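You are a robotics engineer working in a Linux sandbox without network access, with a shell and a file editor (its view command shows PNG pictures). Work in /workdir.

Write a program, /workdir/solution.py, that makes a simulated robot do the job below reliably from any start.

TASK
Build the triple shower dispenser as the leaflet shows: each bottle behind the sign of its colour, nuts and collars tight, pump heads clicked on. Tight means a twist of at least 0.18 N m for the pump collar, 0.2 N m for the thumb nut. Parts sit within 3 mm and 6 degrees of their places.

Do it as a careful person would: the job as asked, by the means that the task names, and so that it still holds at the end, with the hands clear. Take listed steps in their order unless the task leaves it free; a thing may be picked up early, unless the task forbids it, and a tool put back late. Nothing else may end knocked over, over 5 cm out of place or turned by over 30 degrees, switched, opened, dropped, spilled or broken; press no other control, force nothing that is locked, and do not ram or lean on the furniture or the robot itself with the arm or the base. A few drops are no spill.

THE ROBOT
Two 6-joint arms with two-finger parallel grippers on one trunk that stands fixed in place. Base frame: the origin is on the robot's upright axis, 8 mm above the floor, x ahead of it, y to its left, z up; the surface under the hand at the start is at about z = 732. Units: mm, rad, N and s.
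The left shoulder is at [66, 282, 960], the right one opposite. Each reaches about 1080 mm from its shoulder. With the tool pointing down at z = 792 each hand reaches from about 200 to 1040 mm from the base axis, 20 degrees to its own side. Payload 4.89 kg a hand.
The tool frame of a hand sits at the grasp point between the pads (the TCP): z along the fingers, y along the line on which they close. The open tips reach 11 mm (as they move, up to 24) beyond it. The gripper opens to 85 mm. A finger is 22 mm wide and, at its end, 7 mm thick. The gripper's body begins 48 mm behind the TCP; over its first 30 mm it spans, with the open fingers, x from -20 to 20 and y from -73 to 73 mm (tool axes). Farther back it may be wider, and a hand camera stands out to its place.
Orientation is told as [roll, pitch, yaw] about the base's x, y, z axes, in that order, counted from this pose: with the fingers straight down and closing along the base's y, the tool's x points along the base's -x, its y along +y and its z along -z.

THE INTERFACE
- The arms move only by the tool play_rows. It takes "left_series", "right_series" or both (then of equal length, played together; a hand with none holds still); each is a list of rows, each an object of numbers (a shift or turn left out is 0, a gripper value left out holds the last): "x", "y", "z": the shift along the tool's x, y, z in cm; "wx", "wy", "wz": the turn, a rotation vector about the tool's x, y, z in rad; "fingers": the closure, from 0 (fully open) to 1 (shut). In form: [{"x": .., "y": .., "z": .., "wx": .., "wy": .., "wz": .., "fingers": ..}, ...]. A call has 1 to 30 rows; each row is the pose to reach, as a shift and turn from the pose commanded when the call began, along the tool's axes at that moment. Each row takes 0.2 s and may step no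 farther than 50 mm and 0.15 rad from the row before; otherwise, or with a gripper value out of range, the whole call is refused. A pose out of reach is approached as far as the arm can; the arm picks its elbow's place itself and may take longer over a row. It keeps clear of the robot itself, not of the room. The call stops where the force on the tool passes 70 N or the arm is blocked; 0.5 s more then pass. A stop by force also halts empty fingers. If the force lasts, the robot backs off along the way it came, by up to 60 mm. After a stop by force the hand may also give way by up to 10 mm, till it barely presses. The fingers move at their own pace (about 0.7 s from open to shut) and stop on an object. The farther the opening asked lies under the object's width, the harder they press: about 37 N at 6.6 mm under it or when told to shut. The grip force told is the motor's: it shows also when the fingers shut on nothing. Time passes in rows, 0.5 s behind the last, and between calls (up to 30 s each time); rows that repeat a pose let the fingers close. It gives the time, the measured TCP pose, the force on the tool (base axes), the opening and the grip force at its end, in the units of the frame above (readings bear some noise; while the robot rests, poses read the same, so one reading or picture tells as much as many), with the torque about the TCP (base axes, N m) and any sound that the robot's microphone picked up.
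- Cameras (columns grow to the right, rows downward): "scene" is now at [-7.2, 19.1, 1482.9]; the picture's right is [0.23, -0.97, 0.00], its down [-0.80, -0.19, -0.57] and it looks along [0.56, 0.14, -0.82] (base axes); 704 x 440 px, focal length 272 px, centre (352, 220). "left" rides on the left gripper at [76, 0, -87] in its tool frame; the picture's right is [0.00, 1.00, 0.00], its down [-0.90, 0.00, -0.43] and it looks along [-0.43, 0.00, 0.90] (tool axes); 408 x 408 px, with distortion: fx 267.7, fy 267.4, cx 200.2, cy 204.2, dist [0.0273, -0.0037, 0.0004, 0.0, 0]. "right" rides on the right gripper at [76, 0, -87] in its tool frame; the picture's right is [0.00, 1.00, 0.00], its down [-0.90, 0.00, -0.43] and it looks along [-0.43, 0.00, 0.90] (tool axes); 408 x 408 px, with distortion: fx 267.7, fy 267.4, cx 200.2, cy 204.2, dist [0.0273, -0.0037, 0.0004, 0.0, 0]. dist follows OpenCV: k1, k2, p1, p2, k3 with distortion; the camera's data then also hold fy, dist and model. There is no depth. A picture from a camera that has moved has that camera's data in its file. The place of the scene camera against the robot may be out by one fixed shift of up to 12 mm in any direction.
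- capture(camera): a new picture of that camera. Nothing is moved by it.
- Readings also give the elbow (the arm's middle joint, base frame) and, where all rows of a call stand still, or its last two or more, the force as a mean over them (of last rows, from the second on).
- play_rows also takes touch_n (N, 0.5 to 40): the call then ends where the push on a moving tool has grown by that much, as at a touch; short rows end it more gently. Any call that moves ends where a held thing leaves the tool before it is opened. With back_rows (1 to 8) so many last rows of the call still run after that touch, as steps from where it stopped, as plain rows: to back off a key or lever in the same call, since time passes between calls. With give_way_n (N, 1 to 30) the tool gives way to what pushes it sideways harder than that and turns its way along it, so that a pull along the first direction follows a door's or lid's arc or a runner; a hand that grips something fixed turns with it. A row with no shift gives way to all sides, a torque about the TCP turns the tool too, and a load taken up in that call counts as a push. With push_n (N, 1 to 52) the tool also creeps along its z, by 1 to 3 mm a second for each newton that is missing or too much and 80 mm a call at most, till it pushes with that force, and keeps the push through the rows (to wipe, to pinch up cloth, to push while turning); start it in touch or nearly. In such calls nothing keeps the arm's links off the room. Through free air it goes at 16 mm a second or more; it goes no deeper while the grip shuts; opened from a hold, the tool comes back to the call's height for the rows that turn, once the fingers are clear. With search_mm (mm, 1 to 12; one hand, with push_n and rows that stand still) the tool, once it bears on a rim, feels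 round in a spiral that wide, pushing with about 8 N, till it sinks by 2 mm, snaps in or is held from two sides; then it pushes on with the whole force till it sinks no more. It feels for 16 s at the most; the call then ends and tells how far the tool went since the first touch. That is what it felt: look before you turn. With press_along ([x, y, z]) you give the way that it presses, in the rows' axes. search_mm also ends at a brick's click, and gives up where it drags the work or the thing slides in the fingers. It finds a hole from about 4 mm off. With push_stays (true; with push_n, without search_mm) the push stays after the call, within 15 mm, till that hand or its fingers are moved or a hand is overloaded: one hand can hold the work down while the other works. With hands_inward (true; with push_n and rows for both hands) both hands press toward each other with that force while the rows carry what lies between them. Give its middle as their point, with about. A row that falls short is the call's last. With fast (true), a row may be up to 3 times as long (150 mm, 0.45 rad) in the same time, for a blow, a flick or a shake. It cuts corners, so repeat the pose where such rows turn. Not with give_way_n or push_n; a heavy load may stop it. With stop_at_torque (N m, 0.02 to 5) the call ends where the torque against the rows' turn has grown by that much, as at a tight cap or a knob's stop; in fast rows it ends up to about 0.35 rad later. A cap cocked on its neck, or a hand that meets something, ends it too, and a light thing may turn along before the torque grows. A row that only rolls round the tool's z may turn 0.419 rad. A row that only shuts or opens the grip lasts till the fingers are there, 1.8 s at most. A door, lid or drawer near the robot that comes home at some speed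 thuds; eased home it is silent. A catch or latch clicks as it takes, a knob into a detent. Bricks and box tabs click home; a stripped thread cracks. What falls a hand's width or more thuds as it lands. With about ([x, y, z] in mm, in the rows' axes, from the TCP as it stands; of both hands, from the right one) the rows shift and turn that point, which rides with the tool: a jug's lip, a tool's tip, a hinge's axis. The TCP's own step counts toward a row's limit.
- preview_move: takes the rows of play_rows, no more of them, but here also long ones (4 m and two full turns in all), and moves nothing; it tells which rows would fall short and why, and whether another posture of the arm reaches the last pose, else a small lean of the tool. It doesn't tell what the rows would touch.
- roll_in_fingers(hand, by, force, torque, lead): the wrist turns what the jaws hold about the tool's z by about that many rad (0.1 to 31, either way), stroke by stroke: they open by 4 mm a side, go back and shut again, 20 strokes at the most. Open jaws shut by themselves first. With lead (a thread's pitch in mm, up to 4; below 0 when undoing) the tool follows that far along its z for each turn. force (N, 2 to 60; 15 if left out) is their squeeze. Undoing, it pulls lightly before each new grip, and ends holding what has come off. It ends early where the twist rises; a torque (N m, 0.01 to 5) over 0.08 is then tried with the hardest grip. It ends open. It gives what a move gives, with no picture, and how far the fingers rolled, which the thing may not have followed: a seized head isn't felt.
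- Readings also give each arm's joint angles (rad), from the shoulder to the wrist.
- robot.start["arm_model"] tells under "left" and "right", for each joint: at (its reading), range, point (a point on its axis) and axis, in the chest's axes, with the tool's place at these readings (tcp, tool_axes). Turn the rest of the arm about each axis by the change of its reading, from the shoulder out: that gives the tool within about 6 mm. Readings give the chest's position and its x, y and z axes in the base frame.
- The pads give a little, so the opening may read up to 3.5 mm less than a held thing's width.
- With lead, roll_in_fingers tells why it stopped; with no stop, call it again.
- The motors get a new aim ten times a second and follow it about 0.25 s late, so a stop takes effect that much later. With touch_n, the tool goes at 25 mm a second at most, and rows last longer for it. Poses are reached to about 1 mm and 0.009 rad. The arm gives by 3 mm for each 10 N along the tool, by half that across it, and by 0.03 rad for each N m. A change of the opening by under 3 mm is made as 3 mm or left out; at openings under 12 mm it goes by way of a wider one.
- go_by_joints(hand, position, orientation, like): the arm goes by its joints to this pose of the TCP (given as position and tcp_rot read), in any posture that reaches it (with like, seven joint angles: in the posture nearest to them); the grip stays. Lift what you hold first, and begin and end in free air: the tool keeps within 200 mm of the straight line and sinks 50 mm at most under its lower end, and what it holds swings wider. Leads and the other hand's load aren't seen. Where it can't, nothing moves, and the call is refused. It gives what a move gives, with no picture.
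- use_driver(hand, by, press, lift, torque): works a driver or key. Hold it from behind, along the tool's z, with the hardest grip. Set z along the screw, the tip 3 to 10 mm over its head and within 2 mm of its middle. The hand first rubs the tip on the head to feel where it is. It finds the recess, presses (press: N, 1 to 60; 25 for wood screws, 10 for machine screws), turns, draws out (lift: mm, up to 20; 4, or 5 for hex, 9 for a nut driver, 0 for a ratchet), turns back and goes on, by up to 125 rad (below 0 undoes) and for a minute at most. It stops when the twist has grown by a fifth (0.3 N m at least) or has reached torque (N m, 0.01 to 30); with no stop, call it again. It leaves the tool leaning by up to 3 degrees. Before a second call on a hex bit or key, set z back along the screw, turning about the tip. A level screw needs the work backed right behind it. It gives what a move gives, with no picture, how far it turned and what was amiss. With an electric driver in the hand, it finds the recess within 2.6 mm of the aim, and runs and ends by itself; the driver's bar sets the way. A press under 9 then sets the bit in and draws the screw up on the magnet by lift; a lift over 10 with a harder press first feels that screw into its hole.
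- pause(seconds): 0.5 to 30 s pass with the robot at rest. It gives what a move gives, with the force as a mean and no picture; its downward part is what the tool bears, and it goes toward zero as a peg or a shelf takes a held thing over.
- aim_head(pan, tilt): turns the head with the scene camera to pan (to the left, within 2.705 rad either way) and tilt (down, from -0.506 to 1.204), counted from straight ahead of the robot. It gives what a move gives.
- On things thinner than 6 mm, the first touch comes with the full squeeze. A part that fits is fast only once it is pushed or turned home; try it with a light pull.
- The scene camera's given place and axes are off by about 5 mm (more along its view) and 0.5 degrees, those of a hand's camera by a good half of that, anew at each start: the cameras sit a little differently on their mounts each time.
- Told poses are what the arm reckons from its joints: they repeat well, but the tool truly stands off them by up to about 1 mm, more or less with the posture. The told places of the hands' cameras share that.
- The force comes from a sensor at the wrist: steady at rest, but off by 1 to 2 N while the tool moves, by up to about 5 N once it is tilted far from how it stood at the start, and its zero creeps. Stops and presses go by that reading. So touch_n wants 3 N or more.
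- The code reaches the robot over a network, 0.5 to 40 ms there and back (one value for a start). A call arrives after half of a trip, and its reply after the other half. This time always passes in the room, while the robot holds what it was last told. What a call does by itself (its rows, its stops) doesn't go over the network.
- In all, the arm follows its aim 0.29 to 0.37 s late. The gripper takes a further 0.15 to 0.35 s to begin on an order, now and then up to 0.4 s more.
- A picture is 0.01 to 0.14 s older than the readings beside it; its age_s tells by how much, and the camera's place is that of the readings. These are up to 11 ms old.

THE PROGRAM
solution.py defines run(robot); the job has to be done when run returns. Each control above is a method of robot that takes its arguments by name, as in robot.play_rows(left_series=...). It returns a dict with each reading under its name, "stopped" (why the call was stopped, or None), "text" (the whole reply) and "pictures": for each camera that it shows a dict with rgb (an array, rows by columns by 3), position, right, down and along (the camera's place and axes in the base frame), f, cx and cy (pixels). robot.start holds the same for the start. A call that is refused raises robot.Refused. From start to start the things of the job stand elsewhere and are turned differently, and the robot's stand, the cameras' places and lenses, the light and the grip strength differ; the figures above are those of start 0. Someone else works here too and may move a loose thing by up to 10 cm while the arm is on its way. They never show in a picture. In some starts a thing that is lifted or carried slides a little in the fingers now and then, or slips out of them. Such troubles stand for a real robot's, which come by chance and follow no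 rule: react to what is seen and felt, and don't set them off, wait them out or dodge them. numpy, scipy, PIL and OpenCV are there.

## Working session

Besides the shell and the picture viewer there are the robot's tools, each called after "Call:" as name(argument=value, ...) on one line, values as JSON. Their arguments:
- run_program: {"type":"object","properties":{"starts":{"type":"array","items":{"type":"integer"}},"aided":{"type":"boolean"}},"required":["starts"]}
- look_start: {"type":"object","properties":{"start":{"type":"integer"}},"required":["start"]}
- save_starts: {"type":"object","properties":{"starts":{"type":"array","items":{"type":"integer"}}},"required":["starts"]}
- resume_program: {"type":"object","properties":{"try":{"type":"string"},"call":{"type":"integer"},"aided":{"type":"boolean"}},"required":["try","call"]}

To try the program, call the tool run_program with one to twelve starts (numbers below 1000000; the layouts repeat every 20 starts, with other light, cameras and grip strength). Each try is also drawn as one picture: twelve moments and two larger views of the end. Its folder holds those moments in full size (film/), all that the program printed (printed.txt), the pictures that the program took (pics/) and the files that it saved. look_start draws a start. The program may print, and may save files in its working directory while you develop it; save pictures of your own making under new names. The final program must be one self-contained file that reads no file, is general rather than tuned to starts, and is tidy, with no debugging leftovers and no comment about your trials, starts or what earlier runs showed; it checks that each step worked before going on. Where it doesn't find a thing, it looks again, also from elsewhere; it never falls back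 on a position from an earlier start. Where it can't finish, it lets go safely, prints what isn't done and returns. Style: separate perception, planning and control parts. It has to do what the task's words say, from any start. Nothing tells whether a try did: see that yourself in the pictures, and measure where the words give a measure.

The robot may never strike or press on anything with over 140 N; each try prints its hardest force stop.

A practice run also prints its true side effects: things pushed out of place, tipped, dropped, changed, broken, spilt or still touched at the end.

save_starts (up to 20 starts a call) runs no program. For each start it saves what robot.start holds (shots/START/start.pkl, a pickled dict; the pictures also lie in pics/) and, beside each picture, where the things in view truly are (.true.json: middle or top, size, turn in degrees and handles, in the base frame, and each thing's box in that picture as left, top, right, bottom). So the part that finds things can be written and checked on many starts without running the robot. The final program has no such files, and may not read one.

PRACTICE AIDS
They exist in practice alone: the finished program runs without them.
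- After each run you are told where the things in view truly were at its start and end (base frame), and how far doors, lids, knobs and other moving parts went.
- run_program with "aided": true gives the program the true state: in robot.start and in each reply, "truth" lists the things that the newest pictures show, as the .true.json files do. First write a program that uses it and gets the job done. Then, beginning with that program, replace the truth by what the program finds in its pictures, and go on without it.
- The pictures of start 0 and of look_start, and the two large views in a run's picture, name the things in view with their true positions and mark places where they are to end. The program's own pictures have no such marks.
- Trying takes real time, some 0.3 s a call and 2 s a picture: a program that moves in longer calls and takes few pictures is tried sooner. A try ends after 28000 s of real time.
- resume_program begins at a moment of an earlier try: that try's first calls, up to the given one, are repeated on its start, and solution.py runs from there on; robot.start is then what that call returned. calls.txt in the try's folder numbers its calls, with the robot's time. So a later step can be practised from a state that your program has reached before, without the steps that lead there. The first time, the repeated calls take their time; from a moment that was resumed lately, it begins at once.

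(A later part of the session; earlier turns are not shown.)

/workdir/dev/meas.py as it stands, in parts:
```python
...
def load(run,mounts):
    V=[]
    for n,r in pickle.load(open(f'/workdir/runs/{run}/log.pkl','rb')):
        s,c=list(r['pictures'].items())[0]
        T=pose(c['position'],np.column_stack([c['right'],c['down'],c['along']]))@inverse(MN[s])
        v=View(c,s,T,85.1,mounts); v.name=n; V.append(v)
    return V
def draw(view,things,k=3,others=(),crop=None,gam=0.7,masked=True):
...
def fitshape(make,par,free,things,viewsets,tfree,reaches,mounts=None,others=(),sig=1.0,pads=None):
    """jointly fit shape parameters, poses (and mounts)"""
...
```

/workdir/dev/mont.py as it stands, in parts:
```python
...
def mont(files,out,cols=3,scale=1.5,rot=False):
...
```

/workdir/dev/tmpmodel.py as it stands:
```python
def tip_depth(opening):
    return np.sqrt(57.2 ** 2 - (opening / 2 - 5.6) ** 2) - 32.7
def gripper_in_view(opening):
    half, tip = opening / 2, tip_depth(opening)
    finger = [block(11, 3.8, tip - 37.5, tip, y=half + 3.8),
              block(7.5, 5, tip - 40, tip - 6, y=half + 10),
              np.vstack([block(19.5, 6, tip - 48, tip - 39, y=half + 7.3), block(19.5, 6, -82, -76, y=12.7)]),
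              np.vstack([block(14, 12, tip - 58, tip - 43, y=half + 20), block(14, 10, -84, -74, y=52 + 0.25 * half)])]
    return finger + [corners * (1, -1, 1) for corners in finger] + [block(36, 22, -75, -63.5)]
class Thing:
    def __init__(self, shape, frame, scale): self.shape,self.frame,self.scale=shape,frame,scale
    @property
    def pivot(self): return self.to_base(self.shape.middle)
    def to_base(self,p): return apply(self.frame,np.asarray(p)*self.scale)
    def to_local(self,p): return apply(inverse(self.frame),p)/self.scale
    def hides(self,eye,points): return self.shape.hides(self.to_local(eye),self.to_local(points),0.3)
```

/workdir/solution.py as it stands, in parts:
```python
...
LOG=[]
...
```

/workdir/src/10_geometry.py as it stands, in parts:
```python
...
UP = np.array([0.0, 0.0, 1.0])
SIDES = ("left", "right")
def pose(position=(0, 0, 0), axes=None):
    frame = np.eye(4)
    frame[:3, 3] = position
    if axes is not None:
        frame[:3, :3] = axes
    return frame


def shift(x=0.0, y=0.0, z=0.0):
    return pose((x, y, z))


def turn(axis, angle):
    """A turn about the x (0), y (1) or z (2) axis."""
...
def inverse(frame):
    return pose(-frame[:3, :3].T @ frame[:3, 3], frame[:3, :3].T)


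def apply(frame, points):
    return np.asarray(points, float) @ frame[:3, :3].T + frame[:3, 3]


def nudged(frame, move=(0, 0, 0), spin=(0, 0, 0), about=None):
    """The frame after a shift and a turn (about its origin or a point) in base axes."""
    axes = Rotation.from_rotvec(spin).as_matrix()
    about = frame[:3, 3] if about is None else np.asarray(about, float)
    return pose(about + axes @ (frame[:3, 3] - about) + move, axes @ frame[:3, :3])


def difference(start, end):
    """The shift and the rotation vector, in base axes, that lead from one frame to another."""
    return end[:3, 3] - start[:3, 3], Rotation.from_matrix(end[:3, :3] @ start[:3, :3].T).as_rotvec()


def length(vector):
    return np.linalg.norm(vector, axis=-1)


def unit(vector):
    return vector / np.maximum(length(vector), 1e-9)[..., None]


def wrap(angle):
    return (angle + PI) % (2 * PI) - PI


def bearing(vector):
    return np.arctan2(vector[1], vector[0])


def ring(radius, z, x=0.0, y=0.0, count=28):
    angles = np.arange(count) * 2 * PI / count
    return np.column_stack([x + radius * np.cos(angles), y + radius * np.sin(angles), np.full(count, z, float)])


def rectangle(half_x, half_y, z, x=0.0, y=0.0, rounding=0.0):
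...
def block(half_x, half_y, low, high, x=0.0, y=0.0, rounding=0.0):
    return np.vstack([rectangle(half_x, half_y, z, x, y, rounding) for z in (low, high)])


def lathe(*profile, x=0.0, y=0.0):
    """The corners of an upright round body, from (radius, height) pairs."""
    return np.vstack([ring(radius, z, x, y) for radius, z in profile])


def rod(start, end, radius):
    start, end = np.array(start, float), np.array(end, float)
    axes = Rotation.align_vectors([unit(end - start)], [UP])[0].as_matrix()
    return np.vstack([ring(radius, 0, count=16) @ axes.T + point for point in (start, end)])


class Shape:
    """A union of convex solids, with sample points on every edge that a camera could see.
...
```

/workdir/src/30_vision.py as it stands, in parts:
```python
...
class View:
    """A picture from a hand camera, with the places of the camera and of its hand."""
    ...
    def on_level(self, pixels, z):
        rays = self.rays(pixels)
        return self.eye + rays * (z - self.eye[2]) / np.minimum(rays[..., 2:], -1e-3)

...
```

View /workdir/tmp/m.png

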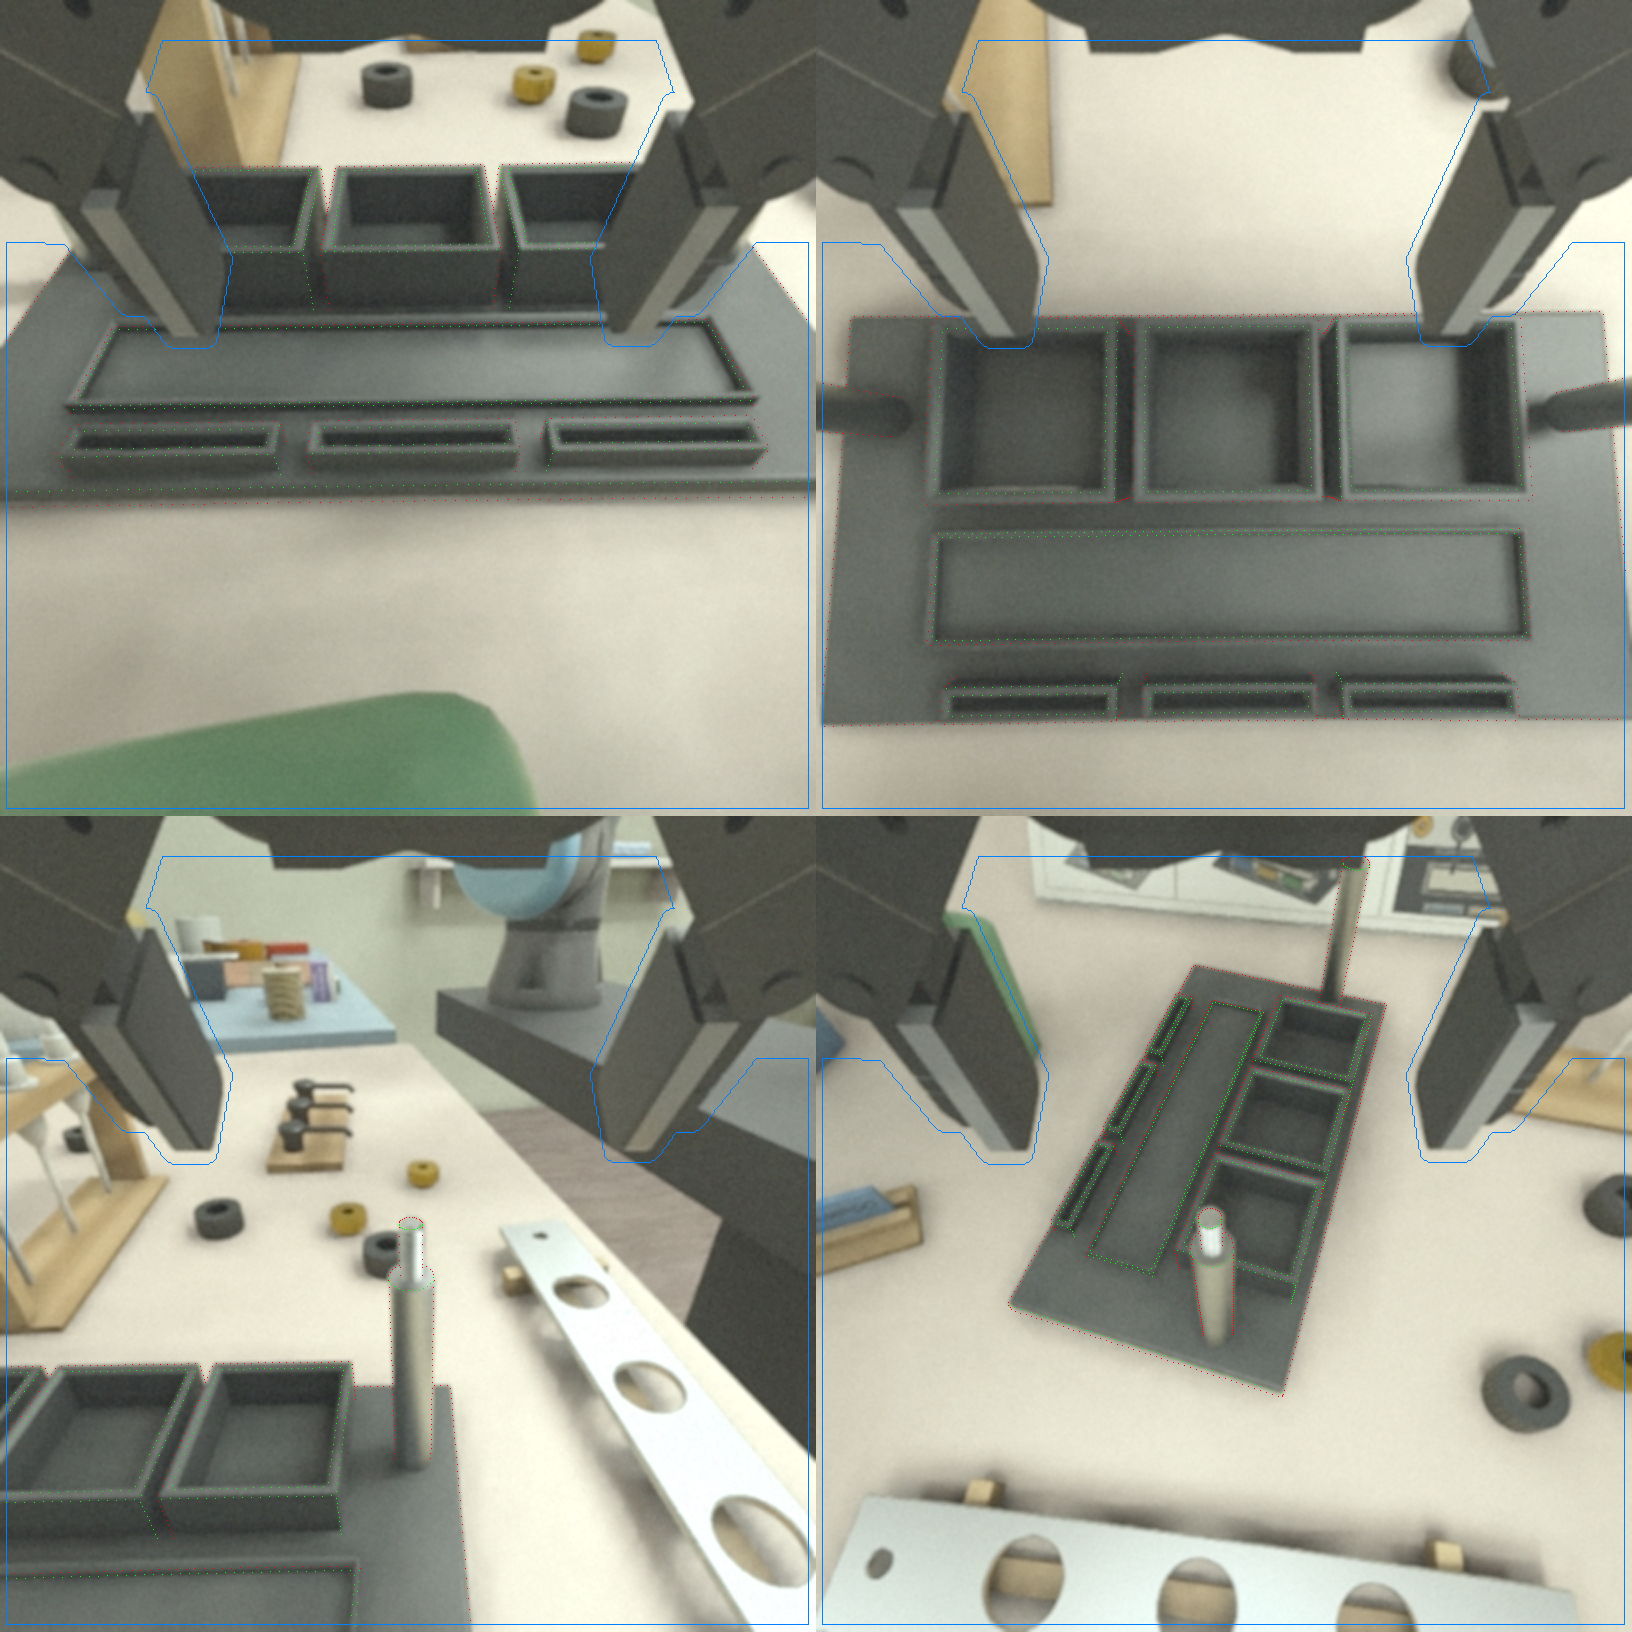

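```bash
cd /workdir && sed -i 's/block(36, 22, -75, -63.5)/block(36, 22, -75, -61.8)/' dev/tmpmodel.py && cat > tmp/mo.py <<'E'
exec(open('/workdir/dev/meas.py').read())
mounts,_,_,s=pickle.load(open('tmp/cal0.pkl','rb'))
V=load('006_start0',mounts); W=load('003_start0',mounts)
Z=732.3
def at(x,y,z,a): return shift(x,y,z)@turn(2,np.radians(a))
ims=[]
def do(make,par,frames,views,zfree=0,show=(0,),crop=50,fixed=(),k=4):
    T=[Thing(make(**par),f,s) for f in frames]; print(make.__name__)
    fitshape(make,par,[],T,[views]*len(T),[5,5,zfree,0,0,.1,0],(6,4,3))
    fitshape(make,par,[k for k in par if k not in fixed],T,[views]*len(T),[5,5,zfree,0,0,.1,0],(4,4,3,3,2,2,2,1.5,1.5))
    for i in show: ims.append(cv2.resize(draw(views[i],T,k,crop=crop),(400,400),interpolation=cv2.INTER_AREA))
    return T
def collar(r,h,ri,ch): return Shape([lathe((r,0),(r,h-ch),(r-ch,h))],[(ring(ri,h),1)],1)
do(collar,dict(r=15.5,h=17,ri=7.8,ch=0.01),[at(492,-81,Z,0)],V[15:18]+W[2:4],fixed=('ch',))
def nut(r,h,ri): return Shape([lathe((r,0),(r,h))],[(ring(ri,h),1)],1)
c=W[2].on_level(np.array([407-288/1.5,407-555/1.5]),Z+11)
do(nut,dict(r=13,h=12,ri=4),[at(c[0],c[1],Z,0)],W[3:4]+W[2:3]+V[15:18]+[V[34]])
def head(r,h,z1,rl,sz,sr,sl,el,ez): return Shape([lathe((r,z1),(r,h-1),(r-1,h)),lathe((rl,0),(rl,z1+1)),rod((0,-8,sz),(0,-sl-1,sz),sr),rod((0,-sl+.5,sz+.5),(0,-el,ez),sr)],[],1)
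a=np.radians(-104); 
do(head,dict(r=12,h=23.5,z1=13,rl=9,sz=18,sr=3,sl=46,el=52,ez=12),[at(397,-226,742,-104)@shift(0,20,0)],V[18:22]+W[4:6],5,show=(2,5),fixed=('h',))
def insert(rf,zf,tf,rb,zb,rs,rt,rp,zp,zc): return Shape([lathe((rf,zf),(rf,zf+tf)),lathe((rb,zf+1),(rb,zb)),lathe((rs,zb-1),(rs,134))],[],1)
do(insert,dict(rf=12,zf=102,tf=2,rb=7,zb=116,rs=4,rt=2,rp=7,zp=80,zc=70),[at(581,-93,741,-105),at(594,-42,741,-105),at(567,-145,741,-105)],V[10:15]+W[:2],5,show=(0,3))
def rack(hx,hy,z0,z1,bx,by,bz): return Shape([block(hx,hy,z0,z1),block(bx,by,0,bz)]+[block(4,hy,bz-1,z0+1,x=i*(hx-4)) for i in (1,-1)],[],2)
do(rack,dict(hx=84,hy=16,z0=102,z1=111,bx=84,by=28,bz=5),[at(581,-93,Z,-105)],V[10:15]+W[:2],show=(0,3),crop=133,k=2)
def bottle(h,r,z1,z2,h2,rn,top,ri,b): return Shape([np.vstack([rectangle(h-b,h-b,0,rounding=r-b),rectangle(h,h,b,rounding=r),rectangle(h,h,z1,rounding=r),rectangle(h-1.8,h-1.8,z1+(z2-z1)*.7,rounding=r-1.5),rectangle(h2,h2,z2,rounding=2)]),lathe((rn,z2-1),(rn,top))],[(ring(ri,top),1)],2)
do(bottle,dict(h=25,r=6,z1=87,z2=94,h2=19,rn=12.5,top=118,ri=9.5,b=2),[at(606,275,Z,-100)],V[48:51]+W[9:10],show=(0,3),crop=100,k=2)
def bar(hx,hy,r,rs,px,p): return Shape([block(hx,hy,0,5)],[(ring(r,5,x=i*p),1) for i in (-1,0,1)]+[(ring(rs,5,x=i*px),1) for i in (1,-1)],2)
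do(bar,dict(hx=138,hy=22,r=14,rs=5,px=122,p=66),[at(320,138,747,-97)],V[43:48]+W[6:7],5,show=(0,3),crop=200,k=1)
def tray(hx,hy,bx,by,r,w): return Shape([np.vstack([rectangle(hx,hy,20,rounding=r),rectangle(bx,by,0,rounding=r)])],[(rectangle(hx-w,hy-w,20,rounding=2),1)],2)
do(tray,dict(hx=100,hy=16,bx=99,by=15,r=4,w=2.5),[at(338,440,Z,-88)],V[38:39]+W[7:8]+[v for v in load('002_start0',mounts) if v.name in('drip tray','body wash sign')],0,show=(1,),crop=133,k=3)
def sign(hx,hy): return Shape([block(hx,hy,17,28)],[],1)
do(sign,dict(hx=25,hy=2),[at(458,383,738,-69)],V[39:43]+W[8:9],5,show=(0,))
def holder(hx,hy,z0,z1,y0,y1): return Shape([block(hx,hy,0,z0)]+[block(hx,(y1-y0)/2,z0-1,z1,y=i*(y1+y0)/2) for i in (1,-1)],[],2)
do(holder,dict(hx=99,hy=19,z0=6,z1=18,y0=3.5,y1=8),[at(458,383,Z,-69)],V[39:43]+W[8:9],0,show=(0,3),crop=133,k=3)
mont(ims,'tmp/m.png',4,1)
E
time python3 tmp/mo.py | awk 'BEGIN{k=0} /^rms/{k++} {if ($1!="rms" && $1!="pose") {print; k=0} else if (k==2) print}'
```

```text
collar
rms 0.224 {'r': 15.97, 'h': 16.99, 'ri': 7.84, 'ch': 0.01}
  pose [492.27 -81.56 732.3 ] 4.26 [0. 0. 1.] 0.9594
nut
rms 0.289 {'r': 13.06, 'h': 16.03, 'ri': 4.16}
  pose [409.8  -52.12 732.3 ] 5.36 [0. 0. 1.] 0.9594
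head
rms 0.287 {'r': 11.77, 'h': 23.5, 'z1': 16.53, 'rl': 9.21, 'sz': 18.39, 'sr': 3.13, 'sl': 45.43, 'el': 51.04, 'ez': 11.57}
  pose [ 415.97 -230.46  741.84] -103.66 [0. 0. 1.] 0.9594
insert
rms 0.295 {'rf': 12.05, 'zf': 102.6, 'tf': 0.31, 'rb': 7.67, 'zb': 115.97, 'rs': 3.93, 'rt': 2.0, 'rp': 7.0, 'zp': 80.0, 'zc': 70.0}
  pose [580.61 -93.62 740.48] -103.51 [0. 0. 1.] 0.9594
  pose [594.05 -42.65 740.45] -108.28 [0. 0. 1.] 0.9594
  pose [ 567.17 -144.59  740.58] -101.92 [0. 0. 1.] 0.9594
rack
rms 0.332 {'hx': 84.75, 'hy': 16.97, 'z0': 97.67, 'z1': 109.19, 'bx': 85.25, 'by': 31.84, 'bz': 5.83}
  pose [581.91 -89.11 732.3 ] -104.81 [0. 0. 1.] 0.9594
bottle
rms 0.258 {'h': 24.61, 'r': 7.99, 'z1': 83.95, 'z2': 88.51, 'h2': 19.46, 'rn': 12.28, 'top': 117.75, 'ri': 9.17, 'b': 2.16}
  pose [606.27 275.2  732.3 ] -99.98 [0. 0. 1.] 0.9594
bar
rms 0.366 {'hx': 136.64, 'hy': 21.39, 'r': 14.98, 'rs': 4.59, 'px': 120.92, 'p': 65.36}
  pose [320.37 137.47 748.32] -96.97 [0. 0. 1.] 0.9594
tray
rms 0.316 {'hx': 99.63, 'hy': 15.83, 'bx': 102.04, 'by': 14.12, 'r': 5.41, 'w': 2.8}
  pose [337.5  439.77 732.3 ] -88.34 [0. 0. 1.] 0.9594
sign
rms 0.264 {'hx': 24.83, 'hy': 1.96}
  pose [457.7  382.93 737.37] -69.1 [0. 0. 1.] 0.9594
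holder
rms 0.349 {'hx': 99.96, 'hy': 19.89, 'z0': 5.2, 'z1': 12.82, 'y0': 2.36, 'y1': 9.05}
  pose [457.79 382.88 732.3 ] -68.89 [0. 0. 1.] 0.9594
real	0m15.924s
user	0m15.847s
sys	0m0.080s
```

View /workdir/tmp/m.png

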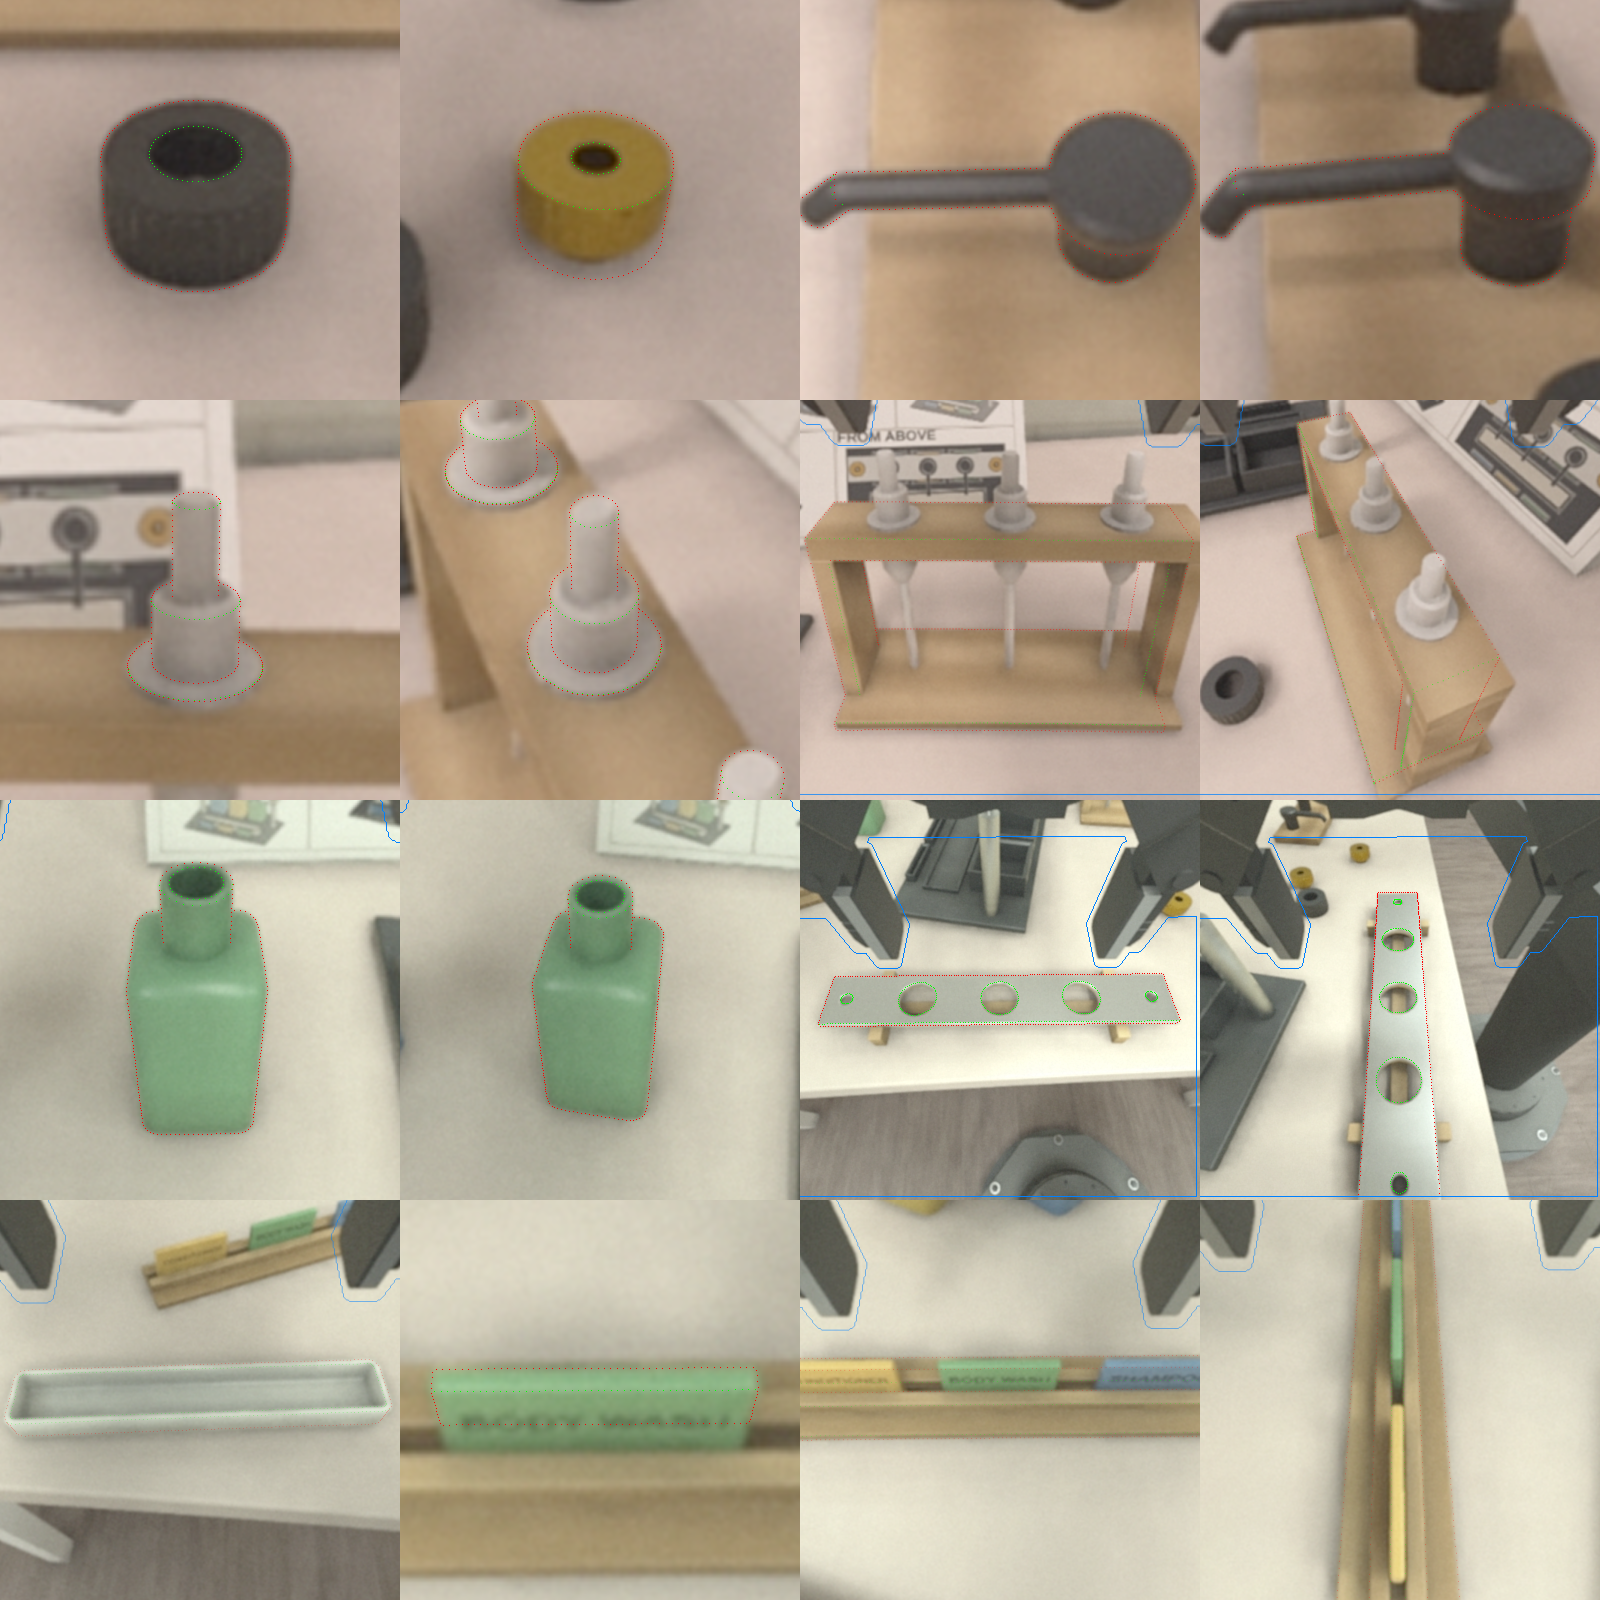

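```bash
cd /workdir && cat > src/20_models.py <<'E'
# =============================================================================
# MODELS: the kit's parts at their nominal size (the true size is measured), and the gripper
# =============================================================================
# The stand's frame lies on the table under its middle; its front, with the signs, is toward -y.
PLATE, PITCH, ROW_Y, TRAY_Y, SIGN_Y = 8.2, 66.0, 34.0, -26.2, -62.0
POST_X, POST_SHOULDER, POST_TOP = 122.0, 103.0, 123.5
FENCE_TOP, SLOT_TOP, POCKET_TOP = 11.5, 18.2, 33.1
BOTTLE_TOP, BAR_TOP, FLANGE, INSERT_TOP = 118.0, 5.0, 100.7, 134.0
COLOUR_ORDER = ("blue", "yellow", "green")


def stand_shape():
    solids = [block(140, 71.8, 0, PLATE), block(103.8, 18.8, 7, FENCE_TOP, y=TRAY_Y)]
    marks = [(rectangle(102.2, 17.3, FENCE_TOP, y=TRAY_Y), 1)]
    for x in (-PITCH, 0, PITCH):
        solids += [block(30, 30, 7, POCKET_TOP, x, ROW_Y), block(28.6, 5.6, 7, SLOT_TOP, x, SIGN_Y)]
        marks += [(rectangle(26.7, 26.7, POCKET_TOP, x, ROW_Y), 1), (rectangle(26.1, 3.1, SLOT_TOP, x, SIGN_Y), 1)]
    for x in (-POST_X, POST_X):
        solids += [lathe((7.25, 7), (7.25, POST_SHOULDER), x=x, y=ROW_Y),
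                   lathe((3.6, POST_SHOULDER - 1), (3.6, POST_TOP), x=x, y=ROW_Y)]
    return Shape(solids, marks, 3.0)


def bottle_shape():
    body = [rectangle(half, half, z, rounding=rounding) for half, z, rounding in
            ((22.5, 0, 5.8), (24.7, 2.2, 8), (24.7, 84, 8), (22.9, 87.1, 6.5), (19.5, 88.5, 2))]
    return Shape([np.vstack(body), lathe((12.3, 87), (12.3, BOTTLE_TOP - 0.2))], [(ring(9.2, BOTTLE_TOP - 0.2), 1)])


def bar_shape():
    holes = [(15.1, x) for x in (-PITCH, 0, PITCH)] + [(4.7, x) for x in (-POST_X, POST_X)]
    return Shape([block(137.9, 21.7, 0, BAR_TOP)],
                 [(ring(radius, z, x), sign) for radius, x in holes for z, sign in ((BAR_TOP, 1), (0, -1))])


SHAPES = {
    "stand": stand_shape(),
    "bottle": bottle_shape(),
    "bar": bar_shape(),
    "tray": Shape([np.vstack([rectangle(99.7, 15.9, 20, rounding=5), rectangle(99, 15, 0, rounding=5)])],
                  [(rectangle(96.9, 13.1, 20, rounding=2), 1)]),
    "sign": Shape([block(24.9, 2, 0, 28)], step=1.0),
    "nut": Shape([lathe((13, 5), (13, 16)), lathe((8, 0), (8, 6))], [(ring(4.15, 16), 1), (ring(4.15, 0), -1)], 1.0),
    "collar": Shape([lathe((15.9, 0), (15.9, 17))], [(ring(7.85, 17), 1), (ring(13, 0), -1)], 1.0),
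    "insert": Shape([lathe((12.05, FLANGE), (12.05, FLANGE + 2)), lathe((7.65, FLANGE + 1), (7.65, 116)),
                     lathe((3.95, 115), (3.95, INSERT_TOP)), lathe((2.3, 64), (7, 73), (7, FLANGE + 1)),
                     lathe((2.3, 0), (2.3, 65))], step=1.5),
    "head": Shape([lathe((11.8, 15.5), (11.8, 22.5), (10.8, 23.5)), lathe((9.2, 0), (9.2, 17)),
                   rod((0, -8, 18.4), (0, -46.4, 18.4), 3.1), rod((0, -44.9, 18.9), (0, -51, 11.6), 3.1)], step=1.0),
    "rack": Shape([block(89, 17, 97.7, 109.2), block(89, 32, 0, 5.8), block(4, 17, 5, 99, -85), block(4, 17, 5, 99, 85)]),
    "holder": Shape([block(100, 20, 0, 5.5), block(100, 3.2, 4, 13, y=5.9), block(100, 3.2, 4, 13, y=-5.9)]),
}


class Thing:
    """A part or a fixture at its place."""

    def __init__(self, kind, frame, scale, colour=None, shape=None):
        self.kind, self.frame, self.scale, self.colour = kind, frame, scale, colour
        self.shape = shape or SHAPES[kind]

    def __str__(self):
        return f"{self.colour} {self.kind}" if self.colour in COLOUR_ORDER else self.kind

    def at(self, frame):
        return Thing(self.kind, frame, self.scale, self.colour, self.shape)

    @property
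    def position(self):
        return self.frame[:3, 3]

    @property
    def pivot(self):
        return self.to_base(self.shape.middle)

    def to_base(self, points):
        return apply(self.frame, np.asarray(points) * self.scale)

    def to_local(self, points):
        return apply(inverse(self.frame), points) / self.scale

    def place(self, x=0.0, y=0.0, z=0.0):
        """The frame at a point of the model."""
        return self.frame @ pose(np.array([x, y, z]) * self.scale)

    def hides(self, eye, points):
        sight, to_middle = unit(points - eye), self.pivot - eye
        near = length(np.cross(sight, to_middle)) < self.shape.radius * self.scale
        if near.any():
            near[near] = self.shape.hides(self.to_local(eye), self.to_local((points - 1.5 * sight)[near]), 0.3)
        return near


def tip_depth(opening):
    """How far the finger tips reach beyond the TCP."""
    return np.sqrt(57.2 ** 2 - (opening / 2 - 5.6) ** 2) - 32.7


def gripper_in_view(opening):
    """The fingers and the palm as convex solids in the tool frame."""
    half, tip = opening / 2, tip_depth(opening)
    finger = [block(11, 3.6, tip - 37, tip, y=half + 3.6),
              block(7.5, 4, tip - 40, tip - 6, y=half + 10.5),
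              np.vstack([block(19.5, 6, tip - 48, tip - 39, y=half + 7.3), block(19.5, 6, -82, -76, y=12.7)]),
              np.vstack([block(14, 12, tip - 58, tip - 43, y=half + 20), block(14, 10, -84, -74, y=52 + 0.25 * half)])]
    return finger + [corners * (1, -1, 1) for corners in finger] + [block(36, 22, -75, -61.8)]


E
cat > src/50_reach.py <<'E'
# =============================================================================
# PLANNING: reach, clearance, paths, views and grasps
# =============================================================================
TOOL_DOWN = pose(axes=np.diag([-1.0, 1.0, -1.0]))
CAMERA_AT = np.array([76.0, 0.0, -87.0])
CAMERA_TILT = 0.445


def lean_and_yaw(tool):
    """Splits a tool's attitude into a yaw about the vertical and a lean (a level rotation vector)."""
    axis = np.cross(-UP, tool[:3, 2])
    lean = unit(axis) * np.arctan2(length(axis), -tool[2, 2])
    level = Rotation.from_rotvec(-lean).as_matrix() @ tool[:3, :3]
    return lean, bearing(-level[:, 0])


def tool_pose(position, yaw=0.0, lean=(0, 0, 0)):
    return nudged(pose(position) @ turn(2, yaw) @ TOOL_DOWN, spin=lean)


def camera_pose(target, distance, yaw, tilt):
    """The tool pose whose camera looks at a target, facing the yaw and tilted from straight down."""
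    tool = turn(2, yaw) @ turn(1, CAMERA_TILT - tilt) @ TOOL_DOWN
    sight = np.array([np.cos(yaw) * np.sin(tilt), np.sin(yaw) * np.sin(tilt), -np.cos(tilt)])
    return pose(target - distance * sight - tool[:3, :3] @ CAMERA_AT) @ tool


def straight(start, end, step, turn_step=0.13):
    move, spin = difference(start, end)
    count = int(max(1, np.ceil(length(move) / step), np.ceil(length(spin) / turn_step)))
    return [nudged(start, move * i / count, spin * i / count) for i in range(1, count + 1)]


class Reach:
    """The inverse kinematics of one arm, in its elbow-up posture."""

    def __init__(self, model, chest):
        points, axes = np.array(model["point"]) + chest, np.array(model["axis"])
        self.base = points[0]
        self.upper = length(np.cross(points[3] - points[1], axes[1]))
        self.fore = length(np.cross(points[4] - points[3], axes[1]))
        self.aside = (points[5] - points[0]) @ axes[1]
        self.wrist = abs((points[6] - points[5]) @ axes[5])
        self.hand = abs((np.array(model["tcp"]) + chest - points[5]) @ axes[6])
        self.ranges = np.array(model["range"])

    def heading(self, tool):
        wrist = tool[:3, 3] - self.hand * tool[:3, 2] - self.base
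        return bearing(wrist) - np.arcsin(np.clip(self.aside / max(length(wrist[:2]), 1.0), -1, 1))

    def posture(self, tool):
        """The room (mm) left to the ends of the arm's reach, the wrist's roll, and points along the arm."""
        heading, fingers = self.heading(tool), tool[:3, 2]
        ahead = np.array([np.cos(heading), np.sin(heading), 0.0])
        across = np.array([-ahead[1], ahead[0], 0.0])
        link = unit(np.cross(fingers, across))
        wrist = tool[:3, 3] - self.hand * fingers
        joint = wrist - self.wrist * link - self.base
        span = np.hypot(joint @ ahead, joint[2])
        roll = np.arctan2(tool[:3, 0] @ np.cross(fingers, link), -tool[:3, 0] @ link)
        room = min(self.upper + self.fore - span, span - 165, 200 * (self.ranges[6, 1] - abs(roll)),
                   300 * (0.93 - abs(fingers @ across)), joint @ ahead - 60)
        return room, roll, np.array([wrist, self.base + joint, self.base + joint - self.aside * across])

    def room(self, tool):
        return self.posture(tool)[0]

    def sweep(self, start, end, step=40.0):
        """Poses along a line on which the wrist turns the way that keeps it inside its range."""
        (lean_a, yaw_a), (lean_b, yaw_b) = lean_and_yaw(start), lean_and_yaw(end)
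        yaw_a, yaw_b = (near + wrap(yaw - near) for yaw, near in
                        ((yaw_a, self.heading(start) + self.posture(start)[1]),
                         (yaw_b, self.heading(end) + self.posture(end)[1])))
        move = end[:3, 3] - start[:3, 3]
        count = int(max(1, np.ceil(length(move) / step), np.ceil((abs(yaw_b - yaw_a) + length(lean_b - lean_a)) / 0.14)))
        return [tool_pose(start[:3, 3] + move * t, yaw_a + (yaw_b - yaw_a) * t, lean_a + (lean_b - lean_a) * t)
                for t in np.arange(1, count + 1) / count]


E
cat > src/70_arm.py <<'E'
# =============================================================================
# CONTROL: one arm
# =============================================================================
FULL_OPENING = 85.0


class Trouble(Exception):
    """A step did not work out."""


class Arm:
    def __init__(self, robot, side, mounts):
        self.robot, self.side, self.mounts = robot, side, mounts
        self.reach = Reach(robot.start["arm_model"][side], np.array(robot.start["chest position"]))
        self.read(robot.start)
        self.aim = self.tool
        self.resting = True

    def read(self, reply):
        def value(name):
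            return np.array(reply[f"{self.side}_{name}"], float)

        self.tool = pose(value("position"), Rotation.from_euler("xyz", value("tcp_rot")).as_matrix()) @ TOOL_DOWN
        self.force, self.torque = value("contact_force"), value("torque")
        self.opening, self.squeeze = float(value("opening")), float(value("finger_force"))
        self.stopped, self.text = reply["stopped"], reply["text"]
        return reply

    def rows(self, poses, opening=None):
        rows = []
        for target in poses:
            step = inverse(self.aim) @ target
            values = np.r_[step[:3, 3] / 10, Rotation.from_matrix(step[:3, :3]).as_rotvec()]
            rows.append(dict(zip(("x", "y", "z", "wx", "wy", "wz"), values.tolist())))
            if opening is not None:
                rows[-1]["fingers"] = float(np.clip(1 - opening / FULL_OPENING, 0, 1))
        return {f"{self.side}_series": rows}

    def play(self, poses, opening=None, **options):
        """Runs through the poses, a row each; tells whether the last was reached without a stop."""
        for first in range(0, len(poses), 30):
            batch = poses[first:first + 30]
            self.read(self.robot.play_rows(**self.rows(batch, opening), **options))
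            self.resting = False
            self.aim = self.tool if self.stopped or {"push_n", "give_way_n"} & set(options) else batch[-1]
            if self.stopped:
                return False
        return True

    def rest(self):
        if not self.resting:
            self.read(self.robot.pause(seconds=0.5))
            self.resting = True

    def look(self):
        self.rest()
        picture = self.robot.capture(camera=self.side)["pictures"][self.side]
        return View(picture, self.side, self.tool, self.opening, self.mounts)


E
cat > dev/e6.py <<'E'
import pickle
def run(robot):
    mounts={}; arms={s:Arm(robot,s,mounts) for s in SIDES}; LOG=[]
    def snap(a,name):
        a.rest(); r=robot.capture(camera=a.side); LOG.append(dict(name=name,side=a.side,pic=r['pictures'][a.side],tool=a.tool,opening=a.opening,truth=r['truth']))
    def go(a,T):
        if not a.play(a.reach.sweep(a.aim,T)): print('STOP',a.stopped)
    st=[t for t in robot.start['truth'] if t['name']=='dispenser stand'][0]; c=np.r_[st['centre'][:2],st['foot_top_z'][0]]
    park={s:tool_pose([380,g*700,1150],g*0.8) for s,g in zip(SIDES,(1,-1))}
    for s in SIDES: go(arms[s],nudged(arms[s].aim,[0,0,1130-arms[s].aim[2,3]]))
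    go(arms['right'],park['right'])
    for s,ys in (('left',(500,200)),('right',(-400,-100))):
        a=arms[s]
        for x,y in ((380,ys[0]),(680,ys[0]),(680,ys[1]),(380,ys[1])):
            T=camera_pose(np.array([x,y,1220.]),0,0,0.26); go(a,T); snap(a,'survey')
        out=unit((c-a.reach.base)*[1,1,0])
        for lean in np.arange(0,1,0.05):
            lv=np.cross(-UP,out)*lean; T=tool_pose(c,bearing(out),lv)@shift(z=-250)
            if a.reach.room(T)>15: break
        r0=a.reach.posture(T)[1]
        for roll in (-2.5,-1.25,0,1.25,2.5):
            go(a,T@turn(2,-(roll-r0))); snap(a,'cal')
        go(a,nudged(a.aim,[0,0,60]-out*80)); go(a,park[s])
    pickle.dump(LOG,open('log.pkl','wb'))
E
cat src/10* src/20* src/30* src/50* src/70* dev/e6.py > solution.py
```

```text
(no output)
```

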